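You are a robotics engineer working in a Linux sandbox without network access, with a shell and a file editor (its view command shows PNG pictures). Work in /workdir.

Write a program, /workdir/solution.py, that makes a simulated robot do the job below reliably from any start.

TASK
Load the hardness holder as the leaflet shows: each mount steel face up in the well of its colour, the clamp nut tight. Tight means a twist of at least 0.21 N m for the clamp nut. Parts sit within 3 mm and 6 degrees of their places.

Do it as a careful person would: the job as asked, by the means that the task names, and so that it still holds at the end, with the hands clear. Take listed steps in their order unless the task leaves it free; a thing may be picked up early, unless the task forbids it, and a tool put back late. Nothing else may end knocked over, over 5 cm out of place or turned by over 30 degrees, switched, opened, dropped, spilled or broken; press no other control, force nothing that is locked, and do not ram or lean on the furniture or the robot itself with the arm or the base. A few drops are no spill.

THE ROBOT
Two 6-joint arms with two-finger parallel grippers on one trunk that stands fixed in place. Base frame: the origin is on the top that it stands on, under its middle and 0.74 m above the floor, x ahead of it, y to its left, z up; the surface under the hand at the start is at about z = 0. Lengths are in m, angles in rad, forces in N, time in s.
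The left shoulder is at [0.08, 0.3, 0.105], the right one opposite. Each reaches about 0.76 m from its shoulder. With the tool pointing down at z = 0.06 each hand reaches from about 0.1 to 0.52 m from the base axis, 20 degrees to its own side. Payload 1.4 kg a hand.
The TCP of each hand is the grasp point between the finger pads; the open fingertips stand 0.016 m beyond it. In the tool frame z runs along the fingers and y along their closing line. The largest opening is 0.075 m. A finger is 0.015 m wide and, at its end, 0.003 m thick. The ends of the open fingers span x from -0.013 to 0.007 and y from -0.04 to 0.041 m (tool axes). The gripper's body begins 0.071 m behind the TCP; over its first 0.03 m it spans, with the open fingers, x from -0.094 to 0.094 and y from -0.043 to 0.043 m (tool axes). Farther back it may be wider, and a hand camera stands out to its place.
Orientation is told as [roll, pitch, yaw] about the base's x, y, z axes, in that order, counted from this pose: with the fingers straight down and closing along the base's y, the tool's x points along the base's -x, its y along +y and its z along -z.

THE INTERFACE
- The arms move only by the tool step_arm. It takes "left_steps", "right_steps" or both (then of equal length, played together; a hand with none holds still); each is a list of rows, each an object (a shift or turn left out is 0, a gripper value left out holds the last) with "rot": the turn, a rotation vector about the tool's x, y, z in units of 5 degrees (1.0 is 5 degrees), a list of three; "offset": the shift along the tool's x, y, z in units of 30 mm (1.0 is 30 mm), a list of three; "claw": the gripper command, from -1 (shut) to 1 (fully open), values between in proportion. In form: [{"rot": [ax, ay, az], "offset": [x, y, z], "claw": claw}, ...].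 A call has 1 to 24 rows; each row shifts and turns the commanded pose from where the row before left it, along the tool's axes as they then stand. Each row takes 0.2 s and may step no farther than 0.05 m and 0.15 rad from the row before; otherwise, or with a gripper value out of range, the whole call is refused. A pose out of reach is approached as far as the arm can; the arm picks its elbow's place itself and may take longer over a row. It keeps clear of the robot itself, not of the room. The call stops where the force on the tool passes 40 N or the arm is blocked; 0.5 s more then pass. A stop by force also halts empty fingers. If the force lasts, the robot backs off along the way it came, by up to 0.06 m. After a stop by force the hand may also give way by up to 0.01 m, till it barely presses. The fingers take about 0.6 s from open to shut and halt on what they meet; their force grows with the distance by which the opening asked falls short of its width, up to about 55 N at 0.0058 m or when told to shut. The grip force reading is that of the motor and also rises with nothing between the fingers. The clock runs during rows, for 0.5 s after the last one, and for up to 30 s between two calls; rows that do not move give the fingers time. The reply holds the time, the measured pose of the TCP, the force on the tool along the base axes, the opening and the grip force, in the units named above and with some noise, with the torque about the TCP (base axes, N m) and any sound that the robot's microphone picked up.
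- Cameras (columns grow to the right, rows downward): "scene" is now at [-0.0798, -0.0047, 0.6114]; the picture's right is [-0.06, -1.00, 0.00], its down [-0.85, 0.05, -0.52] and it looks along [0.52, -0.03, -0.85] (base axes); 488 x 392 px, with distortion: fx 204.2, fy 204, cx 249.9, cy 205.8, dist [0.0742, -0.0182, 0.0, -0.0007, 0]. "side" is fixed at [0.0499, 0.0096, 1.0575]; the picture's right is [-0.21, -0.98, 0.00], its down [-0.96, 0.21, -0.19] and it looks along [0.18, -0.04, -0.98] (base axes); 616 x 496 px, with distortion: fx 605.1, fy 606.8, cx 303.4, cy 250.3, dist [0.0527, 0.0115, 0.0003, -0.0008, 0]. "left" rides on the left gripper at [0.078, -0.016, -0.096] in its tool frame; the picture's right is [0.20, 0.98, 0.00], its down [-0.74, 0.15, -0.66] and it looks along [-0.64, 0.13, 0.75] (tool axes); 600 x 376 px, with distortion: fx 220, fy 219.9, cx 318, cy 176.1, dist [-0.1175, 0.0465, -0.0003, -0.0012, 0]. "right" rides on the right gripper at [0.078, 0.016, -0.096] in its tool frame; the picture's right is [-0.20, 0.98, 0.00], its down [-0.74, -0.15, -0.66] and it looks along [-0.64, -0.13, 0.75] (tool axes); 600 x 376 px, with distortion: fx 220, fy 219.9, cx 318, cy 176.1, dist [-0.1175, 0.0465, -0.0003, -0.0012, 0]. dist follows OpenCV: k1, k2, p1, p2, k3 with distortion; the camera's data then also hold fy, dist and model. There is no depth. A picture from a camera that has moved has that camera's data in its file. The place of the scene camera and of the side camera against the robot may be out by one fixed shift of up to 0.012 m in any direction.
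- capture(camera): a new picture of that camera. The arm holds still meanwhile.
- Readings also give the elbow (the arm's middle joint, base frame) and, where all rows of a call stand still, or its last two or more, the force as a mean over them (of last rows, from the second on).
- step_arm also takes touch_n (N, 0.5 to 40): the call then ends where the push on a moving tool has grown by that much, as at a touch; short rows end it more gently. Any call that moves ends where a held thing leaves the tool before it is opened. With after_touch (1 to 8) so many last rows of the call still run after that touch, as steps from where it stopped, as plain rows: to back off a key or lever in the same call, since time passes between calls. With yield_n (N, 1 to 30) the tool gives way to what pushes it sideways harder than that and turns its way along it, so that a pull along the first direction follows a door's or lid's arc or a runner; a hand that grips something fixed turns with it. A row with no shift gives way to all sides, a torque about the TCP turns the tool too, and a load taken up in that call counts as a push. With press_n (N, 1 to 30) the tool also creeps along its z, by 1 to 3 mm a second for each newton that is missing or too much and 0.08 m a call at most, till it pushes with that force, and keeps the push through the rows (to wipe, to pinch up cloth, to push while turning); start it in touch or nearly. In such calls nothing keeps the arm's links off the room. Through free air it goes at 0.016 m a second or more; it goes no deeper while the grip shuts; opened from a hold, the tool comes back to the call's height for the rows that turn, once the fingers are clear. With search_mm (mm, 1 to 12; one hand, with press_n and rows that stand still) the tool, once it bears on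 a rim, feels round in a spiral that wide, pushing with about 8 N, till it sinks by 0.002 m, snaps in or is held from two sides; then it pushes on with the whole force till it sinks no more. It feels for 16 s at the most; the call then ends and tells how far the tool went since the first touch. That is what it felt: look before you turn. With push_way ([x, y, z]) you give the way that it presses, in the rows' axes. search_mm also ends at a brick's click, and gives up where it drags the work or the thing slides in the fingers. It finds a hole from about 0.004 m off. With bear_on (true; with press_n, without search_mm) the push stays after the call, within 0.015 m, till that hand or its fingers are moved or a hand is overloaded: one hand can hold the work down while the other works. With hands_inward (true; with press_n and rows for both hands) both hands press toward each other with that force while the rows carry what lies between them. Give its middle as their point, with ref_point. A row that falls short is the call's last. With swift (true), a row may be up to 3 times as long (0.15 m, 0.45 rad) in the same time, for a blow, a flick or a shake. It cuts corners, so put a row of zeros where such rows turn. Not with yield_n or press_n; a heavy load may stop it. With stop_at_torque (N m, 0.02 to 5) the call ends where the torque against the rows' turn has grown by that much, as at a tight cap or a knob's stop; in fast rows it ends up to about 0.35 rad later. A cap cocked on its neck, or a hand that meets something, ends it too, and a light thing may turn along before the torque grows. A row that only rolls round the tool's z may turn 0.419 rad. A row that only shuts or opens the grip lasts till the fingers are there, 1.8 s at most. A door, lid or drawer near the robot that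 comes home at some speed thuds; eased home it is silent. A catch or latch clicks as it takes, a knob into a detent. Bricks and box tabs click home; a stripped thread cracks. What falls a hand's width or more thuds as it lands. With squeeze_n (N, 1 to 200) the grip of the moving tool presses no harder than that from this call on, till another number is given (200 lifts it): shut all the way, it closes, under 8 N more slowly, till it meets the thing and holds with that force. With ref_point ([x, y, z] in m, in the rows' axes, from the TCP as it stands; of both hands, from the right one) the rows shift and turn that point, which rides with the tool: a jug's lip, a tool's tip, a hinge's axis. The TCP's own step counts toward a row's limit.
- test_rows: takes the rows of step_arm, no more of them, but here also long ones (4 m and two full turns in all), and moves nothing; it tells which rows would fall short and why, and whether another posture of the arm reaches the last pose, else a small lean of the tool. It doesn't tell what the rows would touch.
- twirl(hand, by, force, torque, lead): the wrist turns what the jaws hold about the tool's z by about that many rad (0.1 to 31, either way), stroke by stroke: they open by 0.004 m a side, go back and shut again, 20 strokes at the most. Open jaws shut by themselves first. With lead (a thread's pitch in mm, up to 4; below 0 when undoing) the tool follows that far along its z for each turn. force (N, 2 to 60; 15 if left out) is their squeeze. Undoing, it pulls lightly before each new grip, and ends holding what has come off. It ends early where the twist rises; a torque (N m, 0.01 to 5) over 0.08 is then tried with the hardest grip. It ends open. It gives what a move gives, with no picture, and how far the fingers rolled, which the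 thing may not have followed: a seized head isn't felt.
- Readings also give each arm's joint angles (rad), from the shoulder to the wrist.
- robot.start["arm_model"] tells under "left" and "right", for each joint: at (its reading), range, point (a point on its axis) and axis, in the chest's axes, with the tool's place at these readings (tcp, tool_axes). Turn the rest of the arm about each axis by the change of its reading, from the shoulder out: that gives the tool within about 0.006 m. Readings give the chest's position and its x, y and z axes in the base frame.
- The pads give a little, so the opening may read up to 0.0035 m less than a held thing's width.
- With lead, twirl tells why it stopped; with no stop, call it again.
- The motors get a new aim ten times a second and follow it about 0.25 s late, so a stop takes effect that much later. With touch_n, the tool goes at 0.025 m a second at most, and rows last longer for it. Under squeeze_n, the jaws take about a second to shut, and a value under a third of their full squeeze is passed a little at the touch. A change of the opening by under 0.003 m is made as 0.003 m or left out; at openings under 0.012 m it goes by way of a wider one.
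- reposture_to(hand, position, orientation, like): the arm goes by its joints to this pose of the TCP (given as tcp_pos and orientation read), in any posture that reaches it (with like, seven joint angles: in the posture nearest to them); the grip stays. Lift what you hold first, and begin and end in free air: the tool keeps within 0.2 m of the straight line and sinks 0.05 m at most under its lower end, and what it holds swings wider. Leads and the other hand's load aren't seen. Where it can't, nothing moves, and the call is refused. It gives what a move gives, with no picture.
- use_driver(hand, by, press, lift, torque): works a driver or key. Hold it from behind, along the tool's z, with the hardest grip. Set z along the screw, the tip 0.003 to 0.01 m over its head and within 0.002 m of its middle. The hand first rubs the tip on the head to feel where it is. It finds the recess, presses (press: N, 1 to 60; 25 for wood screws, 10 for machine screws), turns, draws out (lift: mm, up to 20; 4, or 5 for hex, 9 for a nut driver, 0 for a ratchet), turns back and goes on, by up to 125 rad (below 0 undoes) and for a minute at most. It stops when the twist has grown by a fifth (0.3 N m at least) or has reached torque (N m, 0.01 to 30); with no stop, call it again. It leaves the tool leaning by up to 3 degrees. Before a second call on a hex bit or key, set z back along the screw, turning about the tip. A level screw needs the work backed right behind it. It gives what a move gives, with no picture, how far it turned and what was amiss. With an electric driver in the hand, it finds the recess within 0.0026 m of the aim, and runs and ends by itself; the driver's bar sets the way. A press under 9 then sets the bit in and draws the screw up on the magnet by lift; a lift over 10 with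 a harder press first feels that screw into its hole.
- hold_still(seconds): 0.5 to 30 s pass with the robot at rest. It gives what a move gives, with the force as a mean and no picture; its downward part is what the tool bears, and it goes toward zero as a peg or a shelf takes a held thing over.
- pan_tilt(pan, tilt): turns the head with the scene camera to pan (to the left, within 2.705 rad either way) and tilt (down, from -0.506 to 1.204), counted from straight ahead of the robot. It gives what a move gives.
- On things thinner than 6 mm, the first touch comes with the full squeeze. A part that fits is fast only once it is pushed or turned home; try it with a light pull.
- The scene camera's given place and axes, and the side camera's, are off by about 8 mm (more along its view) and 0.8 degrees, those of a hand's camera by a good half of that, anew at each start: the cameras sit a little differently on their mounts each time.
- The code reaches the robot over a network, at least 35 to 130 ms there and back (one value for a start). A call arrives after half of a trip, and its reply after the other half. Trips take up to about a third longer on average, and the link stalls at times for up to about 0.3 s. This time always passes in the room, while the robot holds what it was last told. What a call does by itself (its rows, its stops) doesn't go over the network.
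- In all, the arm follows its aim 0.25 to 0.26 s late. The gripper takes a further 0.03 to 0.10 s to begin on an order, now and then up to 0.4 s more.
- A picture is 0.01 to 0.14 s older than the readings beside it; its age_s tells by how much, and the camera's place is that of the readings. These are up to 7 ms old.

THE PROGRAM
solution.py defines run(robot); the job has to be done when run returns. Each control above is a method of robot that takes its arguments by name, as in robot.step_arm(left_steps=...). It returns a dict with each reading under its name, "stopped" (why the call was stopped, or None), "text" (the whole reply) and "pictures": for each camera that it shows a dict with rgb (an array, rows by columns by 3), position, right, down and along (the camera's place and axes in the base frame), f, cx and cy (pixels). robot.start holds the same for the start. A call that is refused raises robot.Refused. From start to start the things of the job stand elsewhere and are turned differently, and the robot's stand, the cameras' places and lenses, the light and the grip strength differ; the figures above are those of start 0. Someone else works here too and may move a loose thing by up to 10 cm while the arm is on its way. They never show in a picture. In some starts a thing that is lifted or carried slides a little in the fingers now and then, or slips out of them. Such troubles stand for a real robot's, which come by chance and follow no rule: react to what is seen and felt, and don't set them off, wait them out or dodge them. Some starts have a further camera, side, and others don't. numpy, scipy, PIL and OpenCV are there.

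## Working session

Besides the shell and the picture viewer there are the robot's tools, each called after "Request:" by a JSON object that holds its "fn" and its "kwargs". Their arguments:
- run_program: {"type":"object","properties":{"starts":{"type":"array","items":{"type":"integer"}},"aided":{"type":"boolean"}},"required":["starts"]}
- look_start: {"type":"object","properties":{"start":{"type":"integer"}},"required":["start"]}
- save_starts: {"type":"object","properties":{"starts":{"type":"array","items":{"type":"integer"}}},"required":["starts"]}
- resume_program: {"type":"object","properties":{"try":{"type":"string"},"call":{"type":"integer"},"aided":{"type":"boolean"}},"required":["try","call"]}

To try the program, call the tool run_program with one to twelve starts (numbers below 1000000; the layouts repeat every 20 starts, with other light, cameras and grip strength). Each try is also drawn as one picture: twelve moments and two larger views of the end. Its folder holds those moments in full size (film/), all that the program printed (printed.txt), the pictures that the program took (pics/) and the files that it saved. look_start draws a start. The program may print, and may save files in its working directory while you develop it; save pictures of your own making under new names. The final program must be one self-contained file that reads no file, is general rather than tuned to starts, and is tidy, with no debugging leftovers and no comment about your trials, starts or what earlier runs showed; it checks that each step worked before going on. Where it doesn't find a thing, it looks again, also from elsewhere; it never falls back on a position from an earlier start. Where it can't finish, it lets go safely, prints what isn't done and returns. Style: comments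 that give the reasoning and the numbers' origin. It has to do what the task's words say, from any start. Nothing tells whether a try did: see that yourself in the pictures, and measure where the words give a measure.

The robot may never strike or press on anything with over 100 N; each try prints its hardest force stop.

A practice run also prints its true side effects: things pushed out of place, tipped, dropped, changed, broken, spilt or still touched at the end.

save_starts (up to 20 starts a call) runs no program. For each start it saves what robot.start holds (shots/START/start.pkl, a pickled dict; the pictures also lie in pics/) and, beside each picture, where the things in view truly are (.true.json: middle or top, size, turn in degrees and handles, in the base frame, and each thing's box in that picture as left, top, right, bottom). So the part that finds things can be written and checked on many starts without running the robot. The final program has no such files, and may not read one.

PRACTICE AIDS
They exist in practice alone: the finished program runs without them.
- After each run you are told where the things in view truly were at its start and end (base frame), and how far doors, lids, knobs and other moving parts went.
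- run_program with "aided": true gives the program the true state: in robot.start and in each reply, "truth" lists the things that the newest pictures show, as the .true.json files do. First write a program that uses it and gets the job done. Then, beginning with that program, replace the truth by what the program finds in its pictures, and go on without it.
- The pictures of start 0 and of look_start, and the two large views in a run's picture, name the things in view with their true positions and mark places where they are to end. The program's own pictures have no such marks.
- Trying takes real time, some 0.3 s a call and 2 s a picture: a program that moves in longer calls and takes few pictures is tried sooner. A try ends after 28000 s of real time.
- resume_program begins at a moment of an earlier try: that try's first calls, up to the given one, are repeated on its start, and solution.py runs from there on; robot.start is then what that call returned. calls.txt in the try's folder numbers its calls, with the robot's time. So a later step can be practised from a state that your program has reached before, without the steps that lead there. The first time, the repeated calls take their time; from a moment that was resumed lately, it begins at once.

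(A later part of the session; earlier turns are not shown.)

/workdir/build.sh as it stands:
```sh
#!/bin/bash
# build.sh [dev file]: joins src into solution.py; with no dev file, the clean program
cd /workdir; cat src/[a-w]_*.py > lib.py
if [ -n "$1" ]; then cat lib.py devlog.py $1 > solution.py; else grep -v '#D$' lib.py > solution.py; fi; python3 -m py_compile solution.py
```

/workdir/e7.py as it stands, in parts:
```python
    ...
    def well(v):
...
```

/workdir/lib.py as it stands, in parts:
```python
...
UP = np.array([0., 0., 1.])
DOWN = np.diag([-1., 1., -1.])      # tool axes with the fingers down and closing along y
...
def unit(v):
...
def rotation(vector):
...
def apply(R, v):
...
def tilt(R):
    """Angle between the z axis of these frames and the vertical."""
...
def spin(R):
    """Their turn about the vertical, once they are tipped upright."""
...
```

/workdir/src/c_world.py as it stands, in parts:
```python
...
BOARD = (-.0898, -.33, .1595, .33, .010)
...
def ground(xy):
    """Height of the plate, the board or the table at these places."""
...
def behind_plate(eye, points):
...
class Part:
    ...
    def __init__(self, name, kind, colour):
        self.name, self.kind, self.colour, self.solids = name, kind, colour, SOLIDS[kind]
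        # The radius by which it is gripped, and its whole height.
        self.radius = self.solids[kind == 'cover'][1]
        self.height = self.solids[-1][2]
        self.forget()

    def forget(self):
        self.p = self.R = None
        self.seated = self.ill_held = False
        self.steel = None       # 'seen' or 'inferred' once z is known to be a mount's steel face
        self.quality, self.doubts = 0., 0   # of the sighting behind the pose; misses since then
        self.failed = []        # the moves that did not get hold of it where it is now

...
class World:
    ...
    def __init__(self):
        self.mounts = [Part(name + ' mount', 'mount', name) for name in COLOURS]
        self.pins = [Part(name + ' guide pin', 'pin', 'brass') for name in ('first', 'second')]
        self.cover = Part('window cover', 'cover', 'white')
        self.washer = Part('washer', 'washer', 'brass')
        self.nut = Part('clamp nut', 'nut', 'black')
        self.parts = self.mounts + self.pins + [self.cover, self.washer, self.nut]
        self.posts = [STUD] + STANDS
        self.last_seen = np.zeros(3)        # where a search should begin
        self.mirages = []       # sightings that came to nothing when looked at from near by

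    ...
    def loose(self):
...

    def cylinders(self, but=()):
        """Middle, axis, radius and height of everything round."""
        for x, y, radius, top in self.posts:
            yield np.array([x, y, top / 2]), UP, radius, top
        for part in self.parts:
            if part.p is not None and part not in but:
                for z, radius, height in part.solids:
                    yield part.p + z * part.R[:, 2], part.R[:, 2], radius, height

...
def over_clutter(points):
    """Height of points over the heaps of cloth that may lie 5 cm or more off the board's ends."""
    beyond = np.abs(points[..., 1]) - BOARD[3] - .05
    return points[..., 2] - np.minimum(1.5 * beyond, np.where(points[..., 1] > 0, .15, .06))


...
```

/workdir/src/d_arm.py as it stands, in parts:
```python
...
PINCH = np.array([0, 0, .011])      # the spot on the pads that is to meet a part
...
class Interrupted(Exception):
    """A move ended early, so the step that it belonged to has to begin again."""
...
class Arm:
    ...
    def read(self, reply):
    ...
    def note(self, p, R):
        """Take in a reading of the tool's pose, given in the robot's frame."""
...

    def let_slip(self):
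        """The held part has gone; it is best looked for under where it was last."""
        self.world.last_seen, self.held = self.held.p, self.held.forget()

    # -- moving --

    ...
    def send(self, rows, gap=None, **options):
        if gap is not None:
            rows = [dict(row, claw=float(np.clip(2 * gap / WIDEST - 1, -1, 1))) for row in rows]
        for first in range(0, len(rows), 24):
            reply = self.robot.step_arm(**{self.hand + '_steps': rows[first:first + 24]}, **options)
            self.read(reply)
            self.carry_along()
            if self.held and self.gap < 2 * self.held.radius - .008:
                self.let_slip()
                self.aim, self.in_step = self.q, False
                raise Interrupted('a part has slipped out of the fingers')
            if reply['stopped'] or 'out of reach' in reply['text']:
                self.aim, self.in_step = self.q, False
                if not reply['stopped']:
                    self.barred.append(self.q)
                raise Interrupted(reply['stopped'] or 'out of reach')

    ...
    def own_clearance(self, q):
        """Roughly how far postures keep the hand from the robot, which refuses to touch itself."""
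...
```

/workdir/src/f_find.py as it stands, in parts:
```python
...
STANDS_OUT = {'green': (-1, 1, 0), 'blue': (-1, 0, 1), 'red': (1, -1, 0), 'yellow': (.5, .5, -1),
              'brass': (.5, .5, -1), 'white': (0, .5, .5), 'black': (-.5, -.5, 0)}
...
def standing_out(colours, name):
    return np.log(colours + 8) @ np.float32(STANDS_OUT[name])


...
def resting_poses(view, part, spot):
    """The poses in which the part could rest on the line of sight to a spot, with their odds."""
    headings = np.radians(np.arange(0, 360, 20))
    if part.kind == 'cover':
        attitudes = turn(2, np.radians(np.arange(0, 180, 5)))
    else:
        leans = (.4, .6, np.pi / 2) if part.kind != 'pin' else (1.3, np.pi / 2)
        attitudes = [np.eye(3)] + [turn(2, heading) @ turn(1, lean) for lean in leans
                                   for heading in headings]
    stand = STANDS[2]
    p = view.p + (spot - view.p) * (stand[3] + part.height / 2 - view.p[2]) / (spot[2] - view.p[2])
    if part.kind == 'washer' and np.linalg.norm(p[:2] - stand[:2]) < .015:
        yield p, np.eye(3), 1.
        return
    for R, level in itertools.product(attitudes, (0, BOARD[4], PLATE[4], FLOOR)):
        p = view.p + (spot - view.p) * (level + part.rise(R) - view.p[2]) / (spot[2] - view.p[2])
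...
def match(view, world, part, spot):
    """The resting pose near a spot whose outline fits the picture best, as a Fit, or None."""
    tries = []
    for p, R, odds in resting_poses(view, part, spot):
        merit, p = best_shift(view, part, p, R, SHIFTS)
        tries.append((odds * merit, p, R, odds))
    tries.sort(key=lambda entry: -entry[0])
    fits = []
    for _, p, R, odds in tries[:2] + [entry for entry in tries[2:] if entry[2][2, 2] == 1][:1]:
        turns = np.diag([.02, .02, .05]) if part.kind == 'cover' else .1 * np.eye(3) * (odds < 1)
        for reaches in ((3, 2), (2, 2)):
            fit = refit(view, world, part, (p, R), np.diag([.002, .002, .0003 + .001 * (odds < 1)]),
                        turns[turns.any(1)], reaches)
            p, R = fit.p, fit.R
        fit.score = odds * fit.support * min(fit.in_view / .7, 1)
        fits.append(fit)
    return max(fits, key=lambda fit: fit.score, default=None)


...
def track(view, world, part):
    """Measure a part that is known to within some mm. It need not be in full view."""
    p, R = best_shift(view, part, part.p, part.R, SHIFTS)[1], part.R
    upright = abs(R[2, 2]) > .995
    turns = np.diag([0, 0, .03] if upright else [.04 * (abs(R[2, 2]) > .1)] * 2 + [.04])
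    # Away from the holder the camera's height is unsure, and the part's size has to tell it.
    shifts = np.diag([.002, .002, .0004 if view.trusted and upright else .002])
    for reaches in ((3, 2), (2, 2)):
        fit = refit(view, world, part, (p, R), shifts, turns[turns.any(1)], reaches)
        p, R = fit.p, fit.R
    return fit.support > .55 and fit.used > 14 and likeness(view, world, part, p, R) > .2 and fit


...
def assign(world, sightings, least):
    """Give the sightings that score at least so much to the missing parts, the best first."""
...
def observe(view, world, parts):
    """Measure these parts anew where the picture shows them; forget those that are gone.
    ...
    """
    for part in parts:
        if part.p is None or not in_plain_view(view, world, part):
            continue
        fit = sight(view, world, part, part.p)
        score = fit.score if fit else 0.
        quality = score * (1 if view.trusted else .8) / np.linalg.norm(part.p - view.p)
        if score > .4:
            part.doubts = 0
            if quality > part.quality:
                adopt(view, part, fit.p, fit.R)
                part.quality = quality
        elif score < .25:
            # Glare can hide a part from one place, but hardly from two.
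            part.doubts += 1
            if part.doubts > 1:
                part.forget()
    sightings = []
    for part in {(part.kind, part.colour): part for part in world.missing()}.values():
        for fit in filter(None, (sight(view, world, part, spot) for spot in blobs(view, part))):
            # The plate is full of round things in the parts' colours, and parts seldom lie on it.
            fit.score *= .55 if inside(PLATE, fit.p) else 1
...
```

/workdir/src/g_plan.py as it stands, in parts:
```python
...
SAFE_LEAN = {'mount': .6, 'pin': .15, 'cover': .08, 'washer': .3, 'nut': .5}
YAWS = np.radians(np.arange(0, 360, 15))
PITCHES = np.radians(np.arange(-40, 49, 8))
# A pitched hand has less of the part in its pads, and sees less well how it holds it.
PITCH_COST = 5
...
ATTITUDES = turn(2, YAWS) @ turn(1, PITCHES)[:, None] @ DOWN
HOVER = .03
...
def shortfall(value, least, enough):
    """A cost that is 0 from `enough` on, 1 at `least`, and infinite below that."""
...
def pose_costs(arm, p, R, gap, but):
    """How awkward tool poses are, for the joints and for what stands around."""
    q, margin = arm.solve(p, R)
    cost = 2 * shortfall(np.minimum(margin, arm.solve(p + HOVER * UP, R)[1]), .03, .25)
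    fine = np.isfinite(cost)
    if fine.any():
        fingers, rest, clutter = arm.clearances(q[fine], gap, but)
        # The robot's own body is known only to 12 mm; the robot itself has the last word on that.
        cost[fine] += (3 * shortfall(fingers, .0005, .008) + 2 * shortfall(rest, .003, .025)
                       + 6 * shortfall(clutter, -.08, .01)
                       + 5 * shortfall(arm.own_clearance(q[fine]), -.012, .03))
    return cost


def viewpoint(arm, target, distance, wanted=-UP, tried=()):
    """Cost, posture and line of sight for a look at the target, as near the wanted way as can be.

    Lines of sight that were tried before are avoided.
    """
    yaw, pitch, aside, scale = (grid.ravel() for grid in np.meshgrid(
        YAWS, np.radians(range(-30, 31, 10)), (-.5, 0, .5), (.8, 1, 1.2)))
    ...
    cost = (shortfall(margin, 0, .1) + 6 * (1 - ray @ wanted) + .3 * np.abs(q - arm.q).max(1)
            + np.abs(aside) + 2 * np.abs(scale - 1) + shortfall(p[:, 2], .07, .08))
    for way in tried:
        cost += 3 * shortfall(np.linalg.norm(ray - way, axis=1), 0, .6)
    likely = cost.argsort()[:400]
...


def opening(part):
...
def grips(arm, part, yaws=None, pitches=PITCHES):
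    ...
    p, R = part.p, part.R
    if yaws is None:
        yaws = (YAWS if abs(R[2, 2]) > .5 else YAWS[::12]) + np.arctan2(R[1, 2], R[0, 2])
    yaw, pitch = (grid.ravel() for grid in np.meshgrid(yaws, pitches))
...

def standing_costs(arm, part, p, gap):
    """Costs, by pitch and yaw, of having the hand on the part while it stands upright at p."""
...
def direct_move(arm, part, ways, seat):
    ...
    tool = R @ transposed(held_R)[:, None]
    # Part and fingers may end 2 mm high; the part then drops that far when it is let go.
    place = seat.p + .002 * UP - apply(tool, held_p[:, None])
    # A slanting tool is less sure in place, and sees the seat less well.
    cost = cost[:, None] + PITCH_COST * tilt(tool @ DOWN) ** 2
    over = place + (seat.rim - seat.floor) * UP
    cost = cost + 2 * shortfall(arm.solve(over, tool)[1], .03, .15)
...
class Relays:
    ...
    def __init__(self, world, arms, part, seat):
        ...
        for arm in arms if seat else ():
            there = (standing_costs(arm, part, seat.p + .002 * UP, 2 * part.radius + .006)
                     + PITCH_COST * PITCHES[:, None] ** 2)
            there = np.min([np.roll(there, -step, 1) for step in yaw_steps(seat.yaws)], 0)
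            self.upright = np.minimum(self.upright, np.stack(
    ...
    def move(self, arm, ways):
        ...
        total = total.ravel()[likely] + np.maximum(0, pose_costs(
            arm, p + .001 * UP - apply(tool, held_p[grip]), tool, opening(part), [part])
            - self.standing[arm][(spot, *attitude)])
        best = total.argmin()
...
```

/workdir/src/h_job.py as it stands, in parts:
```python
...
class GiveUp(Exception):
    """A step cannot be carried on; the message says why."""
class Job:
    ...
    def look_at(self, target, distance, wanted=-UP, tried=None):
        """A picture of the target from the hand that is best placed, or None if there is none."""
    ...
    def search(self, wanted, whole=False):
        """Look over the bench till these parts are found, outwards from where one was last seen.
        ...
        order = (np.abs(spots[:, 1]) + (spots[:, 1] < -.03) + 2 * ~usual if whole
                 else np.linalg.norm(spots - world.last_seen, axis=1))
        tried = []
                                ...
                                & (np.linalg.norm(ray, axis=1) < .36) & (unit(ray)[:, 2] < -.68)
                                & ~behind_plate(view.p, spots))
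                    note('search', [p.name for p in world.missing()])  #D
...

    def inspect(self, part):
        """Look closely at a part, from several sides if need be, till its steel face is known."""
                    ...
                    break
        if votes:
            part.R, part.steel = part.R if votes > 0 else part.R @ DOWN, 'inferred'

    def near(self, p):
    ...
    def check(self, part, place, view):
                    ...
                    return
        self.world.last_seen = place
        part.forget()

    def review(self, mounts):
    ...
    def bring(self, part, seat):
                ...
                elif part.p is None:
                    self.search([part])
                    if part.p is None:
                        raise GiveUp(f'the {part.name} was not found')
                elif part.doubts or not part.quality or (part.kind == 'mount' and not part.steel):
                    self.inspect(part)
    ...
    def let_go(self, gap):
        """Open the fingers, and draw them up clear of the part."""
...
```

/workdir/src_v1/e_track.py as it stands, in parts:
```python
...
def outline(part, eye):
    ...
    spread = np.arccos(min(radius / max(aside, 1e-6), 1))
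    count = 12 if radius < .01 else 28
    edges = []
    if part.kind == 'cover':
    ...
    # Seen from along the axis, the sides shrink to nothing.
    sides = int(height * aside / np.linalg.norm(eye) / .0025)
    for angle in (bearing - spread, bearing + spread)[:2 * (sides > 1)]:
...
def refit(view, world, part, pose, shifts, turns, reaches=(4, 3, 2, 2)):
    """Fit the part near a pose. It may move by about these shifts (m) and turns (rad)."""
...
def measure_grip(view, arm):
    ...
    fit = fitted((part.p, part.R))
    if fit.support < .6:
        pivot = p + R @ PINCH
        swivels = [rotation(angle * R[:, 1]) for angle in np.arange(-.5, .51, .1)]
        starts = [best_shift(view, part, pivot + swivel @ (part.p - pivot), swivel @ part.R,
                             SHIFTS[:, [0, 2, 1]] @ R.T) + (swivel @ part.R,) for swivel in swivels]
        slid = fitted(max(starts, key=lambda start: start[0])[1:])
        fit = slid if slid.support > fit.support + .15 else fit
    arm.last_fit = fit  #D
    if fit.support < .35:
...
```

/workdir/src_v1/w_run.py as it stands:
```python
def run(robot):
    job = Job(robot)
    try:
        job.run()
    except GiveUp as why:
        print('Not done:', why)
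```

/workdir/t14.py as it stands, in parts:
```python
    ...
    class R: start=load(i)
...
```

```bash
cd /workdir; sed -n 331,600p src/h_job.py; cat src/w_run.py; cat devlog.py; cat empty.py
```

```text
        note('  shut %.1f' % (arm.gap * 1e3))  #D
        # The pads give, so the reading is up to 3.5 mm short of the width.
        if not -.0055 < arm.gap - 2 * part.radius < .002:
            self.let_go(opening(part))
            part.quality = 0.
            raise Interrupted('the fingers did not close on the part')
        arm.held, arm.grip = part, (R.T @ (part.p - p) * [1, 0, 1], R.T @ part.R)
        self.feel()
        arm.glide(p + .03 * UP, R, stride=.015)
        self.feel()
        # Pinched by its very edge, it would swivel at the first touch.
        reach = abs((arm.grip[0] - PINCH) @ arm.grip[1][:, 2])
        part.ill_held = reach > part.height / 2 + .001 + .002 * (part.kind == 'washer')
        part.failed = []

    def feel(self):
        """Take a picture, and measure both the arm and the part that it holds."""
        arm = self.arm
        measure_grip(arm.look(), arm)
        note('  feel', arm.held, arm)  #D

    # -- putting down --

    def let_go(self, gap):
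        """Open the fingers, and draw them up clear of the part."""
        arm = self.arm
        arm.held = None
        arm.set_fingers(gap)
        p, R = arm.pose()
        arm.glide(p + .04 * unit(UP - R[2, 1] * R[:, 1]), R, stride=.015, free=False)

    def free_hand(self):
        """Set down what is held: on a free spot, or failing that on whatever is under it."""
        part = self.arm and self.arm.held
        for _ in range(3):
            if part and self.arm.held:
                with contextlib.suppress(Interrupted, GiveUp):
                    self.put(part, None)
                self.recover()
        if part and self.arm.held:
            self.sink(part, part.p[2] - part.height / 2 - self.world.drop(part), .003)
            self.let_go(opening(part))
            self.world.last_seen = part.p
            part.forget()

    def put(self, part, seat):
        """Put the held part in its seat if this grip allows, else down on the board."""
        arm = self.arm
        ways = (np.zeros(1), np.zeros(1), np.zeros(1), arm.grip[0][None], arm.grip[1][None])
        move = plan(self.world, self.arms, part, seat, {arm: ways})
        note('put', part, move)  #D
        if np.isinf(move.cost):
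            raise GiveUp(f'there is nowhere to put the {part.name}')
        if move.final:
            self.insert(part, seat, move)
        else:
            self.set_down(part, move)

    def holding_at(self, p, R):
        """The tool's pose that puts the held part in this one."""
        place, axes = self.arm.grip
        return p - R @ axes.T @ place, R @ axes.T

    def set_down(self, part, move):
        arm, world = self.arm, self.world
        arm.travel(arm.solve(*self.holding_at(move.p + .025 * UP, move.R))[0],
                   beyond=[arm.solve(*self.holding_at(move.p - .012 * UP, move.R))[0]])
        view = arm.look()
        measure_grip(view, arm)
        observe(view, world, self.near(move.p))
        if any(np.linalg.norm((centre - move.p)[:2]) < radius + part.solids[0][1] + .008
               for centre, _, radius, _ in world.cylinders([part])):
            raise Interrupted('the spot is no longer free')
        arm.glide(*self.holding_at(move.p + .006 * UP, move.R), stride=.015)
        self.feel()
        # Aiming 3 mm too low makes sure of the touch and presses with some 3 N.
        p, R = arm.pose()
        arm.glide(p - (part.p[2] - part.rise(part.R) - BOARD[4] + .003) * UP, R, stride=.006,
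                  free=False)
        if tilt(part.R) < 1:
            part.R = turn(2, spin(part.R))
        else:
            part.R = rotation(np.cross(part.R[:, 2], unit(part.R[:, 2] * [1, 1, 0]))) @ part.R
        part.p = np.r_[part.p[:2], BOARD[4] + part.rise(part.R)]
        part.quality, part.ill_held = 0., False
        self.let_go(opening(part))
        observe(arm.look(), world, [part])
        note('  set down', part)  #D

    def line_up(self, part, seat, R, first):
        """Bring the held part to 1.5 mm over its seat's rim. Gives how far it is off the middle.

        A joint that reverses stops some mm off, but one that keeps its way stops where it did the
        step before. So all six come in from one side in even steps, which teach their lags.
        """
        arm = self.arm

        def posture(steps):
            p, tool = self.holding_at(seat.p + (seat.rim - seat.floor + .0015) * UP, R)
            q = arm.solve(p, tool)[0]
            step = q - arm.solve(p + .005 * UP, tool)[0]
            step = np.where(np.abs(step) > .004, step, np.copysign(.004, np.round(step, 3) + 1e-6))
            return np.clip(q - steps * step + BACKLASH * np.sign(step), JOINT_LOW, JOINT_HIGH)

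        if first:
            arm.travel(posture(5.5), posture(3), beyond=[arm.solve(
                *self.holding_at(seat.p - .012 * UP, R))[0]])
            self.feel()
        else:
            arm.follow([posture(3.5)], stride=.015)
        for steps in (2, 1, 0):
            arm.follow([posture(steps)], stride=.015)
            if steps < 2:
                self.feel()
        return np.linalg.norm((part.p - part.height / 2 * part.R[:, 2] - seat.p)[:2])

    def sink(self, part, level, beyond):
        """Lower the held part straight down till its underside should be at this level.

        The aim goes `beyond` it, and the arm gives 1 N for each mm. Tells how far it falls short.
        """
        arm = self.arm
        p, R = arm.pose()
        arm.glide(p - (part.p[2] - part.height / 2 - level + beyond) * UP, R, stride=.008,
                  free=False)
        self.feel()
        return part.p[2] - part.height / 2 - level

    def insert(self, part, seat, move):
        """Line the held part up, feel that it goes in, lower it home, let go and look."""
        depth, stuck = min(seat.rim - seat.floor, .006), 0
        for attempt in range(8):
            miss = self.line_up(part, seat, move.R, attempt == 0)
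            note('  lined up %.1f' % (miss * 1e3), 'yaw %.1f' % np.degrees(wrap(spin(part.R) - spin(move.R))))  #D
            if miss > PLAY * (1 + .4 * attempt):
                continue
            if self.sink(part, seat.rim - depth, .007 - depth) < depth / 2:
                break
            note('  STUCK')  #D
            stuck += 1
            if stuck > 2:
                part.ill_held = True
                raise Interrupted('the part must have shifted in the fingers')
        else:
            raise Interrupted('the part does not go in')
        if part.kind == 'cover':
            self.find_pins(part, seat, move)
        self.sink(part, seat.floor, .003)
        self.let_go(2 * part.radius + .007)
        self.check(part, seat.p, self.arm.look())

    def find_pins(self, cover, seat, move):
        """Turn the cover, which is on the stud by now, till its holes go over the guide pins."""
        arm = self.arm
        self.sink(cover, FLOOR + self.world.pins[0].height + .002, 0)
        for twist in (0, .02, -.02, .04, -.04):
            p, R = arm.pose()
            error = wrap(spin(move.R) - spin(cover.R))
            note('  cover yaw %.2f' % np.degrees(error))  #D
            # 0.008 rad is the holes' 0.5 mm of room, out at the pins.
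            if twist or abs(error) > .008:
                arm.glide(p, turn(2, error + twist) @ R, free=False)
            if self.sink(cover, seat.floor + .008, .001) < .003:
                return
            note('  STUCK on pins')  #D
        raise Interrupted('the cover does not go over the pins')

    # -- the nut --

    def screw_down(self, nut, home):
        """Put the nut on and run it down, by strokes of the wrist, till it is tight at `home`."""
        seat = Seat(nut, (0, 0), THREAD_START, STUD[3])
        before = np.inf
        for _ in range(30):
            self.load({nut: seat})
            try:
                yaws = self.reach_nut(nut)
                # The nut's height reads 0.2 mm too high.
                left = (nut.p[2] - home - .0002) / THREAD_PITCH * 2 * np.pi
                note('STATE', nut, self.arm, 'left %.1f' % left, self.arm.pose()[0] * 1e3)  #D
                sinking, before = nut.p[2] < before - .0002, nut.p[2]
                if left > 1.5 and sinking:
                    # Under so light a grip the fingers slip over the corners at 0.2 N m.
                    self.arm.set_fingers(0, squeeze_n=12)
                    self.arm.send([{}] * 3)
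                    self.arm.follow(self.on_nut(nut, yaws[:int(left / STROKE_STEP)])[1:],
                                    free=False, rest=0)
                elif self.tighten(len(yaws) * STROKE_STEP):
                    self.let_go(NUT_OPENING)
                    self.check(nut, home * UP, self.arm.look())
                    self.tight = nut.seated
                    if not self.tight:
                        raise GiveUp('the clamp nut has gone stiff before it was home')
                    return
                self.arm.set_fingers(NUT_OPENING)
            except Interrupted as why:
                note('INTERRUPTED', why)  #D
                with contextlib.suppress(Interrupted):
                    self.arm.set_fingers(NUT_OPENING)
                self.recover()
        raise GiveUp('the clamp nut does not go down')

    def on_nut(self, nut, yaws, lift=0.):
        """The postures of a stroke: the pads are on the nut's flats, and follow its thread."""
        rise = lift + .003 + PINCH[2] - THREAD_PITCH * (yaws[0] - yaws) / (2 * np.pi)
        return self.arm.solve(nut.p + rise[:, None] * UP, turn(2, yaws) @ DOWN)[0]

    def reach_nut(self, nut):
        """Bring the open fingers round the nut, turned back for a stroke. Gives that stroke's yaws."""
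        strokes = {arm: stroke_yaws(arm, nut.p + PINCH) for arm in self.arms}
        self.use(max(strokes, key=lambda arm: len(strokes[arm]) + 6 * (arm is self.arm)))
        arm, yaws = self.arm, strokes[self.arm]
        if len(yaws) < 4:
            raise GiveUp('neither hand can turn the clamp nut')
        if np.linalg.norm(arm.pose()[0] - nut.p - PINCH) < .012:
            q = self.on_nut(nut, yaws, -.001)       # the last stroke has lowered it by so much
            arm.follow(q[np.abs(q[:, 5] - arm.q[5]).argmin()::-1])
        else:
            arm.travel(self.on_nut(nut, yaws, .03)[0], gap=NUT_OPENING,
                       beyond=self.on_nut(nut, yaws, -.012)[:1])
            for lift in (.015, 0):
                arm.look()
                arm.follow(self.on_nut(nut, yaws, lift)[:1], stride=.015)
        fit = refit(arm.look(), self.world, nut, (nut.p * UP, np.eye(3)),
                    np.diag([.001, .001, .002]), [])
        note('  nut %.2f' % fit.support, fit.p * 1e3)  #D
        if fit.support < .5:
            self.let_go(NUT_OPENING)
            self.check(nut, nut.p * UP, arm.look())
            raise Interrupted('the nut is not where it was')
        nut.p = fit.p
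        return yaws

    def tighten(self, stroke):
        """Turn the nut by small steps in a hard grip. False if the stroke ends before it is tight."""
        arm = self.arm
        arm.set_fingers(0, squeeze_n=50)
        arm.send([{}] * 3)
        if arm.gap < 2 * .0165 - .0055:
            raise Interrupted('the fingers did not close on the nut')
        turned, twists = 0, [0, 0]
        # Once it is home the twist grows by 1 N m for each rad.
        while min(twists[-2:]) < TIGHT:
            step = .1 if twists[-1] < .22 else .03
            turned += step
            if turned > min(stroke, 2.):
                return False
            arm.roll(step)
            twists.append(arm.torque[2])
        note('  twists', np.array(twists) * 100)  #D
        return True


def run(robot):
    job = Job(robot)
    try:
        job.run()
    except (GiveUp, Interrupted, robot.Refused) as why:
        print(f'Stopped: {why}.')
    with contextlib.suppress(robot.Refused):
        job.leave()
    undone = [f'the {part.name} is not in its place' for part in job.world.loose()]
    undone += ['the clamp nut is not tight'] * (not job.tight)
    print('Not done: ' + '; '.join(undone) + '.' if undone else 'The holder is loaded and tight.')


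# ---- dev logging ----
import pickle, time, traceback, contextlib
np.set_printoptions(precision=1, suppress=True, linewidth=250)
STOP_BEFORE_NUT = False
class Tap:
    def __init__(s, robot):
        s._r = robot; s.start = robot.start; s.Refused = robot.Refused; s.n = 0; s.log = [('start', robot.start)]; s.truth = robot.start.get('truth'); s.t0 = time.time(); s.clock = 0; s.pics = 0; s.notes = {}; s.states = {}
        s.H = next((np.array(t['centre']) * [1, 1, 0] for t in s.truth or [] if t['name'] == 'holder base'), None)
    def __getattr__(s, name):
        f = getattr(s._r, name)
        def call(**k):
            r = f(**k); s.n += 1; s.pics += name == 'capture'
            c = dict(r); s.truth = r.get('truth') or s.truth; s.clock = r.get('clock', s.clock)
            if r.get('pictures'): c['pictures'] = {a: {x: y for x, y in b.items() if x != 'rgb'} for a, b in r['pictures'].items()}
            s.log.append((name, s.n, k, c)); return r
        return call
    def save(s):
        pickle.dump(s.log, open('log.pkl', 'wb')); pickle.dump(s.notes, open('views.pkl', 'wb')); pickle.dump((s.H, s.states), open('states.pkl', 'wb')); print('calls', s.n, 'clock', s.clock, 'real %.0f' % (time.time() - s.t0))
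NAMES = dict(mount='polished mount', pin='guide pin', cover='window cover', washer='clamp washer', nut='clamp nut')
def true_of(part):
    if not TAP.truth or part.p is None: return ''
    H = TAP.H
    c = [(np.array(t['centre']) - H, t) for t in TAP.truth if t['name'] == NAMES[part.kind]]
    if not c: return ''
    c, t = min(c, key=lambda c: np.linalg.norm(c[0] - part.p))
    return ' true(%d %d %d T%d y%d)' % (*np.round(c * 1e3), t['tilt'], wrap(t['yaw'] + 90, 360))
def note(*items):
    out = []; arm = None
    for x in items:
        if isinstance(x, Part):
            out.append(x.name.split()[0] + (' ?' if x.p is None else ' (%.1f %.1f %.1f T%.0f y%.0f) q%.1f %s' % (*x.p * 1e3, np.degrees(tilt(x.R)), np.degrees(spin(x.R)), x.quality, x.steel or '')) + true_of(x))
        elif isinstance(x, Arm):
            arm = x; out.append('fix %.2f/%d' % (x.view.fit.support, x.view.fit.used))
            if x.held and hasattr(x, 'last_fit'): out.append('sup %.2f grip %s %s gap %.1f F %s' % (x.last_fit.support, x.grip[0] * 1e3, x.grip[1][:2, 2] * 57.3, x.gap * 1e3, x.force))
        elif isinstance(x, Move):
            out.append('none' if x.arm is None else '%s cost %.1f yaw %.0f pitch %.0f %s %s T%.0f' % (x.arm.hand, x.cost, np.degrees(x.yaw), np.degrees(x.pitch), 'FINAL' if x.final else 'relay', x.p * 1e3, np.degrees(tilt(x.R))))
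        elif isinstance(x, tuple): out.append('err %s' % ((arm.pose()[0] - x[0]) @ x[1] * 1e3))
        else: out.append(str(x))
    print(TAP.n, *out)
_look = Arm.look
def look(self):
    self.view = v = _look(self)
    TAP.notes[TAP.n] = dict(n=TAP.n, hand=self.hand, p=v.p, R=v.R, trusted=v.trusted, gap=self.gap, tool=self.pose(), cam=(self.camera_place, self.camera_axes), held=self.held and self.held.name, parts={p.name: (p.p, p.R, p.seated) for p in self.world.parts})
    return v
Arm.look = look
_run = run
def run(robot):
    global TAP
    TAP = Tap(robot); err = None
    with open('out.txt', 'w', buffering=1) as f, contextlib.redirect_stdout(f):
        try: _run(TAP)
        except Exception: err = traceback.format_exc(); print(err)
    if err: print(err[-400:])
    print(''.join(l for l in open('out.txt') if 'Not done' in l or 'Stopped' in l or 'is loaded' in l), end='')
    TAP.save()


def state_of(job):
    def clean(a): return {k: v for k, v in a.__dict__.items() if k not in ('robot', 'world', 'view', 'last_fit', 'reply', 'held')}
    w = job.world
    return dict(parts=[dict(p.__dict__, failed=[]) for p in w.parts], world={k: w.__dict__[k] for k in ('last_seen', 'mirages')},
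        arms=[dict(clean(a), held=w.parts.index(a.held) if a.held else None) for a in job.arms], arm=job.arms.index(job.arm) if job.arm else None)
STATE = None
_set_up, _search, _note = Job.set_up, Job.search, note
def set_up(job):
    global JOB
    JOB = job
    if not STATE: return _set_up(job)
    import base64, zlib
    st = pickle.loads(zlib.decompress(base64.b64decode(STATE))); w = job.world
    TAP.n = st['n']; TAP.H = st['H']
    for p, d in zip(w.parts, st['parts']): p.__dict__.update({k: v for k, v in d.items() if k not in ('solids', 'radius', 'height')})
    w.__dict__.update(st['world'])
    for d in st['arms']:
        a = Arm.__new__(Arm); a.__dict__.update(d); a.robot, a.world, a.reply = job.robot, w, job.robot.start; a.held = None if d['held'] is None else w.parts[d['held']]; job.arms.append(a)
    job.arm = None if st['arm'] is None else job.arms[st['arm']]
def search(job, wanted, whole=False):
    if not (whole and STATE): _search(job, wanted, whole)
def note(*items):
    _note(*items)
    if items[0] in ('SEATED', 'put', 'STATE', '  set down'): TAP.states[TAP.n] = pickle.dumps(state_of(JOB))
Job.set_up, Job.search = set_up, search
```

```bash
cd /workdir; cp -r src src_v2; cat > p1.py <<'EOF'
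import re
def sub(f, a, b, n=1):
    s = open('src/' + f).read()
    assert s.count(a) >= 1, (f, a)
    assert n is None or s.count(a) == n, (f, a, s.count(a))
    open('src/' + f, 'w').write(s.replace(a, b))

# --- world
sub('c_world.py', '''        self.height = self.solids[-1][2]
        self.forget()

    def forget(self):
        self.p = self.R = None
        self.seated = self.ill_held = False
''', '''        self.height = self.solids[-1][2]
        self.p = np.zeros(3)
        self.forget()

    def forget(self):
        self.last_seen, self.p, self.R = self.p, None, None
        self.seated = self.ill_held = False
        self.confirmed = False  # by a look from near by
''')
sub('c_world.py', '''        self.last_seen = np.zeros(3)        # where a search should begin
''', '')
sub('c_world.py', '''    def cylinders(self, but=()):''', '''    def dismiss(self, part, p):
        """What was taken for the part at p was something else."""
        self.mirages.append(((part.kind, part.colour), p))
        if part.p is not None:
            part.forget()

    def cylinders(self, but=()):''')
sub('c_world.py', '''    """Height of points over the heaps of cloth that may lie 5 cm or more off the board's ends."""
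    beyond = np.abs(points[..., 1]) - BOARD[3] - .05
    return points[..., 2] - np.minimum(1.5 * beyond, np.where(points[..., 1] > 0, .15, .06))
''', '''    """Height of points over the steep heaps of cloth that may lie 5 cm off the board's ends."""
    beyond = np.abs(points[..., 1]) - BOARD[3] - .045
    return points[..., 2] - np.minimum(6 * beyond, np.where(points[..., 1] > 0, .15, .06))


def behind_clutter(eye, points):
    """Which points such a heap may hide from an eye that looks in over it."""
    dips = [over_clutter(points + share * (eye - points)) < 0 for share in np.arange(.1, 1, .1)]
    return np.any(dips, 0) & (np.abs(eye[..., 1]) > np.abs(points[..., 1]))
''')

# --- arm
sub('d_arm.py', '''    def let_slip(self):
        """The held part has gone; it is best looked for under where it was last."""
        self.world.last_seen, self.held = self.held.p, self.held.forget()

''', '')
sub('d_arm.py', '''                self.let_slip()
                self.aim, self.in_step = self.q, False
''', '''                self.held.forget()
                self.held, self.aim, self.in_step = None, self.q, False
''')

# --- track
sub('e_track.py', '''    count = 12 if radius < .01 else 28
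''', '''    count, spacing = (16, .0015) if part.kind == 'pin' else (28, .0025)
''')
sub('e_track.py', "np.linalg.norm(eye) / .0025)", "np.linalg.norm(eye) / spacing)")
sub('e_track.py', '''    if fit.support < .6:
        pivot = p + R @ PINCH
        swivels = [rotation(angle * R[:, 1]) for angle in np.arange(-.5, .51, .1)]
''', '''    # With under 20 points in view, as of a pin in its hole, a wide search finds false matches.
    if fit.support < .6 + .1 * (part.kind == 'cover') and fit.used >= 20:
        pivot = p + R @ PINCH
        swivels = [rotation(angle * R[:, 1]) for angle in np.arange(-.5, .51, .1)]
        if part.kind == 'cover':        # the pads may have turned its boss from corner to flat
            swivels += [rotation(angle * part.R[:, 2]) for angle in np.arange(-.4, .41, .04)]
''')
sub('e_track.py', '''        fit = slid if slid.support > fit.support + .15 else fit
''', '''        fit = slid if slid.support > max(fit.support + .12, .5) and slid.used >= 20 else fit
''')

# --- find
sub('f_find.py', '''    return np.log(colours + 8) @ np.float32(STANDS_OUT[name])
''', '''    """A level that is higher on a part of this colour than around it."""
    logs = np.log(colours + 8)
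    # Shadows are as dark as a black part under glare, but on the table they are brown.
    tint = .4 * np.abs(logs[..., 0] - logs[..., 2]) * (name == 'black')
    return logs @ np.float32(STANDS_OUT[name]) - tint
''')
sub('f_find.py', '''        leans = (.4, .6, np.pi / 2) if part.kind != 'pin' else (1.3, np.pi / 2)
''', '''        leans = (.4, .6, np.pi / 2) if part.kind != 'pin' else (.5, .8, 1.05, 1.3, np.pi / 2)
''')
sub('f_find.py', '''        turns = np.diag([.02, .02, .05]) if part.kind == 'cover' else .1 * np.eye(3) * (odds < 1)
        for reaches in ((3, 2), (2, 2)):
            fit = refit(view, world, part, (p, R), np.diag([.002, .002, .0003 + .001 * (odds < 1)]),
                        turns[turns.any(1)], reaches)
''', '''        leaning = .01 < R[2, 2] < 1
        turns = np.diag([.02, .02, .05] if part.kind == 'cover'
                        else [.1 * leaning, .1 * leaning, .1 * (R[2, 2] < 1)])
        for reaches in ((3, 2), (2, 2)):
            fit = refit(view, world, part, (p, R), np.diag([.002, .002, .0003 + .001 * leaning]),
                        turns[turns.any(1)], reaches)
''')
sub('f_find.py', ".0004 if view.trusted and upright else .002", ".0004 if view.trusted else .002")
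sub('f_find.py', '''        elif score < .25:
''', '''        elif score < .25 and not behind_clutter(view.p, part.p):
''')

# --- plan
sub('g_plan.py', '''YAWS = np.radians(np.arange(0, 360, 15))
''', '''# How far a part may still be over its resting place when it is let go. The fingertips reach
# further down than the thin washer, so they touch first.
LAST_DROP = {'mount': .002, 'pin': .002, 'cover': .002, 'washer': .005, 'nut': .002}
YAWS = np.radians(np.arange(0, 360, 15))
BOSS_FLATS = np.arange(len(YAWS)) % 3 == 0      # the cover's boss is an octagon
''')
sub('g_plan.py', '''                       + 6 * shortfall(clutter, -.08, .01)
                       + 5 * shortfall(arm.own_clearance(q[fine]), -.012, .03))
    return cost
''', '''                       + 6 * shortfall(np.maximum(clutter, -.08), -.08, .01)
                       + 5 * shortfall(arm.own_clearance(q[fine]), -.012, .03))
    return cost + 4 * behind_clutter(p + HOVER * UP + R @ arm.camera_place, p + R @ PINCH)


def aiming_costs(arm, R):
    """A slanting tool is less sure in place, and a camera that is nearly level cannot aim it."""
    sight = R @ unit(PINCH - arm.camera_place)
    return PITCH_COST * tilt(R @ DOWN) ** 2 + 6 * shortfall(-sight[..., 2], .2, .6)
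''')
sub('g_plan.py', '''            + np.abs(aside) + 2 * np.abs(scale - 1) + shortfall(p[:, 2], .07, .08))
''', '''            + np.abs(aside) + 2 * np.abs(scale - 1) + shortfall(p[:, 2], .07, .08)
            + 2 * behind_clutter(p + R @ arm.camera_place, target))
''')
sub('g_plan.py', '''    if yaws is None:
        yaws = (YAWS''', '''    if yaws is None and part.kind == 'cover':
        yaws = YAWS[BOSS_FLATS] + spin(R)
    elif yaws is None:
        yaws = (YAWS''')
sub('g_plan.py', '''    # Part and fingers may end 2 mm high; the part then drops that far when it is let go.
    place = seat.p + .002 * UP - apply(tool, held_p[:, None])
    # A slanting tool is less sure in place, and sees the seat less well.
    cost = cost[:, None] + PITCH_COST * tilt(tool @ DOWN) ** 2
''', '''    place = seat.p + LAST_DROP[part.kind] * UP - apply(tool, held_p[:, None])
    cost = cost[:, None] + aiming_costs(arm, tool)
''')
sub('g_plan.py', '''                     + PITCH_COST * PITCHES[:, None] ** 2)
            there = np.min(''', '''                     + aiming_costs(arm, ATTITUDES))
            if part.kind == 'cover':
                there[:, ~BOSS_FLATS] = np.inf
            there = np.min(''')
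sub('g_plan.py', '''            arm, p + .001 * UP - apply(tool, held_p[grip]), tool, opening(part), [part])
''', '''            arm, p + LAST_DROP[part.kind] * UP - apply(tool, held_p[grip]), tool, opening(part),
            [part])
''')

# --- job
sub('h_job.py', "else np.linalg.norm(spots - world.last_seen, axis=1))", "else np.linalg.norm(spots - wanted[0].last_seen, axis=1))")
sub('h_job.py', '''                                & ~behind_plate(view.p, spots))''', '''                                & ~behind_plate(view.p, spots) & ~behind_clutter(view.p, spots))''')
sub('h_job.py', '''    def inspect(self, part):''', '''    def seek(self, part):
        """Look for a lost part: from three sides where it was last, and then everywhere."""
        spot, tried = np.r_[part.last_seen[:2], ground(part.last_seen)], []
        for _ in range(3):
            view = self.look_at(spot, .22, tried=tried)
            if view:
                # So near to where it was, a poorer likeness will do.
                assign(self.world, [fit for fit in observe(view, self.world, self.world.loose())
                                    if fit.like == (part.kind, part.colour)
                                    and np.linalg.norm(fit.p - spot) < .12], .45)
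                note('seek', part)  #D
            if part.p is not None:
                return
        self.search([part])
        if part.p is None:
            raise GiveUp(f'the {part.name} was not found')

    def inspect(self, part):''')
sub('h_job.py', '''                part.quality = 0.
                before = part.p
                observe(view, self.world, self.near(part.p))
                note('inspect', part)  #D
                if part.p is None:
                    self.world.mirages.append(((part.kind, part.colour), before))
                    return
                if part.quality and''', '''                part.quality, before, confirmed = 0., part.p, part.confirmed
                observe(view, self.world, self.near(part.p))
                note('inspect', part)  #D
                if part.p is None:
                    return None if confirmed else self.world.dismiss(part, before)
                part.confirmed |= part.quality > 0
                if part.quality and''')
sub('h_job.py', '''        if votes:
            part.R''', '''        if not part.confirmed:
            self.world.dismiss(part, part.p)
        elif votes:
            part.R''')
sub('h_job.py', '''        self.world.last_seen = place
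        part.forget()
''', '''        part.forget()
''')
sub('h_job.py', '''                    self.search([part])
                    if part.p is None:
                        raise GiveUp(f'the {part.name} was not found')
                elif part.doubts''', '''                    self.seek(part)
                elif part.doubts''')
sub('h_job.py', '''            self.let_go(opening(part))
            part.quality = 0.
            raise Interrupted('the fingers did not close on the part')
''', '''            nothing_again = arm.gap < .004 and part.failed
            self.let_go(opening(part))
            part.quality = 0.
            if nothing_again:
                self.world.dismiss(part, part.p)
            raise Interrupted('the fingers did not close on the part')
''')
sub('h_job.py', '''        part.failed = []

    def feel''', '''        part.failed, part.confirmed = [], True

    def feel''')
sub('h_job.py', '''            self.world.last_seen = part.p
''', '')
sub('h_job.py', "step = .1 if twists[-1] < .22 else .03", "step = .06 if twists[-1] < .22 else .03")
EOF
python3 p1.py; sed -i "s/for k in ('last_seen', 'mirages')/for k in ('mirages',)/" devlog.py; ./build.sh empty.py; grep -n "last_seen\|\.forget()" src/*.py; cat t14.py; cat t23.py
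```

```text
src/c_world.py:86:        self.forget()
src/c_world.py:89:        self.last_seen, self.p, self.R = self.p, None, None
src/c_world.py:126:            part.forget()
src/d_arm.py:264:                self.held.forget()
src/f_find.py:204:                part.forget()
src/h_job.py:128:                 else np.linalg.norm(spots - wanted[0].last_seen, axis=1))
src/h_job.py:156:        spot, tried = np.r_[part.last_seen[:2], ground(part.last_seen)], []
src/h_job.py:219:        part.forget()
src/h_job.py:391:            part.forget()
# offline planner check on true layouts
from lib import *
from mont import load,truth
import sys,time
np.set_printoptions(precision=1,suppress=True,linewidth=200)
KIND={'polished mount':'mount','guide pin':'pin','window cover':'cover','clamp washer':'washer','clamp nut':'nut'}
def setup(i):
    class R: start=load(i)
    T=truth(i);H=np.array([t['centre'] for t in T if t['name']=='holder base'][0])*[1,1,0];w=World();A=[Arm(R,h,w,H,np.eye(3)) for h in SIDE]
    ms=[t for t in T if t['name']=='polished mount']
    if i==5: ms=sorted(ms,key=lambda t:[.282,.174,.231,.404,.178,.359].index(t['centre'][0]))
    pairs=[(w.mounts[list(COLOURS).index(c)],t) for c,t in zip(('black','red','green','blue','yellow','white'),ms)]+list(zip(w.pins,[t for t in T if t['name']=='guide pin']))+[(p,[t for t in T if KIND.get(t['name'])==p.kind][0]) for p in(w.cover,w.washer,w.nut)]
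    for p,t in pairs:
        p.p=np.array(t['centre'])-H;p.R=turn(2,np.radians(t['yaw']+90));p.steel='seen'
        if t['tilt']>3: p.R=rotation(np.radians(t['tilt'])*np.array([-1,0,0] if p.p[1]>.33 else [0,-1,0]))@p.R
    return w,A
def seats(w,A):
    return {**{m:Seat(m,WELLS[m.colour],FLOOR,.03,[0.]) for m in w.mounts},**{p:Seat(p,(x,0),FLOOR,.03) for p,x in zip(w.pins,(.066,-.066))},w.cover:Seat(w.cover,(0,0),.042,.079,[0,np.pi]),w.washer:Seat(w.washer,(0,0),.062,.079),w.nut:Seat(w.nut,(0,0),.075,.079)}
if __name__=='__main__':
  for i in eval(sys.argv[1]):
    w,A=setup(i);S=seats(w,A);s='';t0=time.time()
    for group in (w.mounts,w.pins,[w.cover],[w.washer],[w.nut]):
        while any(not p.seated for p in group):
            part=min((p for p in group if not p.seated),key=lambda p:min([np.inf]+[c for a in A for c in grips(a,p)[0][:1]]));s+=' |'+(part.colour[:3] if part.kind=='mount' else part.kind[:3])
            for k in range(5):
                m=plan(w,A,part,S[part],{a:grips(a,part) for a in A})
                if not np.isfinite(m.cost): s+=' NONE';break
                s+=' %s%.0f/%.0f'%(m.arm.hand[0].upper() if m.final else m.arm.hand[0],m.cost,np.degrees(m.pitch))
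                if m.final: break
                if tilt(m.R)<.8: part.R=turn(2,spin(m.R))
                else: z=unit(m.R[:,2]*[1,1,0]);part.R=rotation(np.cross(m.R[:,2],z))@m.R;s+='~'
                part.p=np.r_[m.p[:2],.01+part.rise(part.R)]
            part.p,part.R,part.seated=S[part].p,np.eye(3),True
    print(i,'%.0fs'%(time.time()-t0),s,[len(stroke_yaws(a,np.array([0,0,.09]))) for a in A],flush=True)
# finder benchmark: t23.py 'runs' 'part names' ; per view in which the part is in plain view: blob hit and score; false positives
import sys,re
from vs import *
from lib import *
import lib
def first_poses(r):
    """pose of each part at its first pick = last pose before it is first held"""
    out={}
    for n in sorted(r.V):
        v=r.V[n]
        for k,(p,R,s) in v['parts'].items():
            if k==v['held']: out.setdefault(k,(None,None,0));out[k]=out[k][:2]+(out[k][2] or n,)
            elif p is not None and not out.get(k,(0,0,0))[2]: out[k]=(p,R,0)
    return out
def bench(run,names,nmax=330):
    r=Run(run);F=first_poses(r);res=[];fp=[]
    if run=='018_start56': F['black mount']=r.V[225]['parts']['black mount'][:2]+(0,)
    for n in sorted(r.V):
        if n>nmax or r.V[n]['held']: continue
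        if r.V[n]['tool'][0][2]<.075: continue
        v=r.view(n);w=v.world
        for P in w.parts:
            if P.p is None and P.name in F and F[P.name][0] is not None and (not F[P.name][2] or n<F[P.name][2]): P.p,P.R=F[P.name][:2]
        for P in w.parts:
            if P.name not in names or P.name not in F: continue
            p,R,held=F[P.name]
            if held and n>=held or p is None: continue
            P.p,P.R=p,R;plain=in_plain_view(v,w,P);P.p=None
            fits=[f for f in (sight(v,w,P,s) for s in blobs(v,P)) if f]
            good=[f.score for f in fits if np.linalg.norm(f.p-p)<.008]
            if plain: res.append(max(good,default=0))
            fp+=[(round(f.score*(.55 if inside(PLATE,f.p) else 1),2),run[-2:],n,P.name[:5],tuple(np.round(f.p*1e3).astype(int).tolist())) for f in fits if np.linalg.norm(f.p-p)>.02 and not accounted_for(w,f)]
            P.p=p
            if plain: res[-1]=(P.name,res[-1])
    return res,fp
if __name__=='__main__':
    if len(sys.argv)>3: exec(open(sys.argv[3]).read(),lib.__dict__)
    names=eval(sys.argv[2]);FP=[]
    for run in eval(sys.argv[1]):
        res,fp=bench(run,names);FP+=fp
        print(run[-2:],' | '.join(k[:5]+' '+' '.join('%d'%(100*s) for kk,s in res if kk==k) for k in names),flush=True)
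    print('false',[sum(f[0]>t for f in FP) for t in (.35,.5,.6,.7)],sorted(FP)[::-1][:6])
```

```bash
cd /workdir; cat > p2.py <<'EOF'
exec(open('p1.py').read().split('# --- world')[0])
sub('h_job.py', '''                part.confirmed |= part.quality > 0
''', '')
sub('f_find.py', '''            part.doubts = 0
            if quality''', '''            part.doubts, part.confirmed = 0, True
            if quality''')
sub('c_world.py', '''        self.seated = self.ill_held = False
        self.confirmed = False  # by a look from near by
''', '''        self.seated = self.ill_held = False
        self.confirmed = False  # by a second sighting, or by the fingers
''')
sub('g_plan.py', "there = (standing_costs(arm, part, seat.p + .002 * UP, 2 * part.radius + .006)", "there = (standing_costs(arm, part, seat.p + LAST_DROP[part.kind] * UP,\n                                    2 * part.radius + .006)")
EOF
python3 p2.py; ./build.sh empty.py; export OMP_NUM_THREADS=1 OPENBLAS_NUM_THREADS=1; (python3 t14.py 'range(10)' > /tmp/a.txt 2>&1 &  python3 t14.py 'range(10,20)' > /tmp/b.txt 2>&1; wait); cat /tmp/a.txt /tmp/b.txt
```

```text
0 1s  |yel R0/0 |bla R0/0 |gre R0/0 |red R0/0 |blu R1/8 |whi R4/24 |pin L1/-16 |pin R0/0 |cov R0/0 |was R1/8 |nut L1/-16 [0, 34]
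1 2s  |gre L0/8 |yel R0/0 |whi R0/0 |bla L1/-16 |red R0/0 |blu r7/24 R0/0 |pin L2/-16 |pin L1/16 |cov R0/0 |was R1/8 |nut L1/-16 [0, 34]
2 2s  |blu R0/0 |yel R0/0 |whi R0/0 |red R0/0 |bla R0/0 |gre l15/16~ l7/-40 R0/0 |pin R0/-8 |pin L1/-8 |cov R0/0 |was R1/8 |nut L1/-16 [0, 34]
3 2s  |whi L1/8 |bla L1/-16 |red R0/0 |gre R0/-8 |blu R0/8 |yel l13/32 R0/0 |pin R0/0 |pin R0/0 |cov R0/0 |was R1/8 |nut L1/-16 [0, 34]
4 2s  |gre L0/0 |yel L0/0 |bla L0/0 |red R0/8 |blu R3/16 |whi l9/32 L0/0 |pin L0/0 |pin R0/0 |cov R0/0 |was L0/8 |nut L0/-8 [33, 33]
5 2s  |gre R0/0 |blu R0/0 |bla L2/16 |yel l4/8 R0/0 |red R1/8 |whi L4/16 |pin L1/-16 |pin R0/0 |cov R0/0 |was R1/8 |nut R0/-8 [0, 34]
6 2s  |bla R0/8 |whi L1/-16 |red R0/0 |gre R2/8 |yel l5/8 R0/0 |blu R6/24 |pin L1/-16 |pin R0/0 |cov R0/0 |was R1/8 |nut R0/-8 [0, 34]
7 1s  |whi R0/0 |bla L1/-16 |red R0/0 |blu R1/8 |yel L2/0 |gre L4/0 |pin R1/8 |pin R0/0 |cov R0/0 |was R1/8 |nut R0/-8 [0, 34]
8 2s  |gre L2/16 |blu R0/0 |whi R0/0 |red R0/0 |yel L2/8 |bla l5/16 R0/0 |pin R0/0 |pin L1/-16 |cov R0/0 |was R1/8 |nut L1/-16 [0, 34]
9 1s  |gre L0/0 |blu L0/0 |yel L0/0 |whi L0/0 |bla L0/-8 |red R0/8 |pin R0/0 |pin L0/-8 |cov R0/0 |was L0/8 |nut L0/-8 [33, 33]
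10 1s  |gre L0/0 |blu R0/0 |yel L0/0 |bla L0/0 |red R0/0 |whi L4/16 |pin R0/0 |pin L0/0 |cov R0/0 |was L0/8 |nut L0/-8 [33, 33]
11 4s  |red L0/0 |bla L0/0 |yel L0/0 |blu r5/16 L0/0 |gre l14/24 L0/0 |whi l6/-8 L0/0 |pin L0/0 |pin R1/8 |cov R0/-8 |was L0/0 |nut L0/-8 [33, 7]
12 2s  |gre L0/0 |bla L0/-8 |red R0/8 |blu R1/8 |yel l5/-8 R0/0 |whi l5/24 R0/0 |pin L0/0 |pin L0/0 |cov R0/0 |was L1/16 |nut R1/-16 [33, 33]
13 2s  |gre L0/-8 |blu R0/0 |yel L0/0 |bla R0/0 |whi L2/0 |red r7/24 R0/0 |pin L0/0 |pin L0/0 |cov R0/0 |was L0/8 |nut L0/-8 [33, 33]
14 1s  |gre L0/0 |yel R0/0 |whi L0/0 |bla L0/-8 |red R0/0 |blu R6/16 |pin L0/0 |pin L0/0 |cov R0/0 |was L0/8 |nut L0/-8 [33, 33]
15 1s  |gre L0/0 |blu L0/0 |whi L0/0 |bla L0/0 |red L1/-8 |yel L3/16 |pin L0/0 |pin L1/8 |cov R0/0 |was L0/8 |nut L0/-8 [33, 33]
16 2s  |blu L0/0 |yel L0/0 |whi L0/0 |red R0/0 |gre L0/-8 |bla l13/32 R0/0 |pin R0/0 |pin L0/0 |cov R0/0 |was L0/8 |nut L1/-16 [7, 33]
17 1s  |gre L0/0 |blu L0/0 |yel L0/0 |bla L0/-8 |red R2/16 |whi L5/16 |pin L0/0 |pin L0/0 |cov R0/0 |was L0/8 |nut L0/-8 [33, 33]
18 1s  |blu R0/0 |yel L0/0 |whi L1/-16 |bla L2/-24 |red R0/0 |gre R0/-8 |pin L0/8 |pin L2/16 |cov R0/0 |was R1/8 |nut R0/-8 [0, 34]
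19 1s  |gre L1/-8 |yel L0/-8 |whi R0/0 |bla L1/16 |red R0/0 |blu R1/8 |pin L0/-8 |pin L2/24 |cov R0/0 |was R1/8 |nut R0/8 [0, 34]
```

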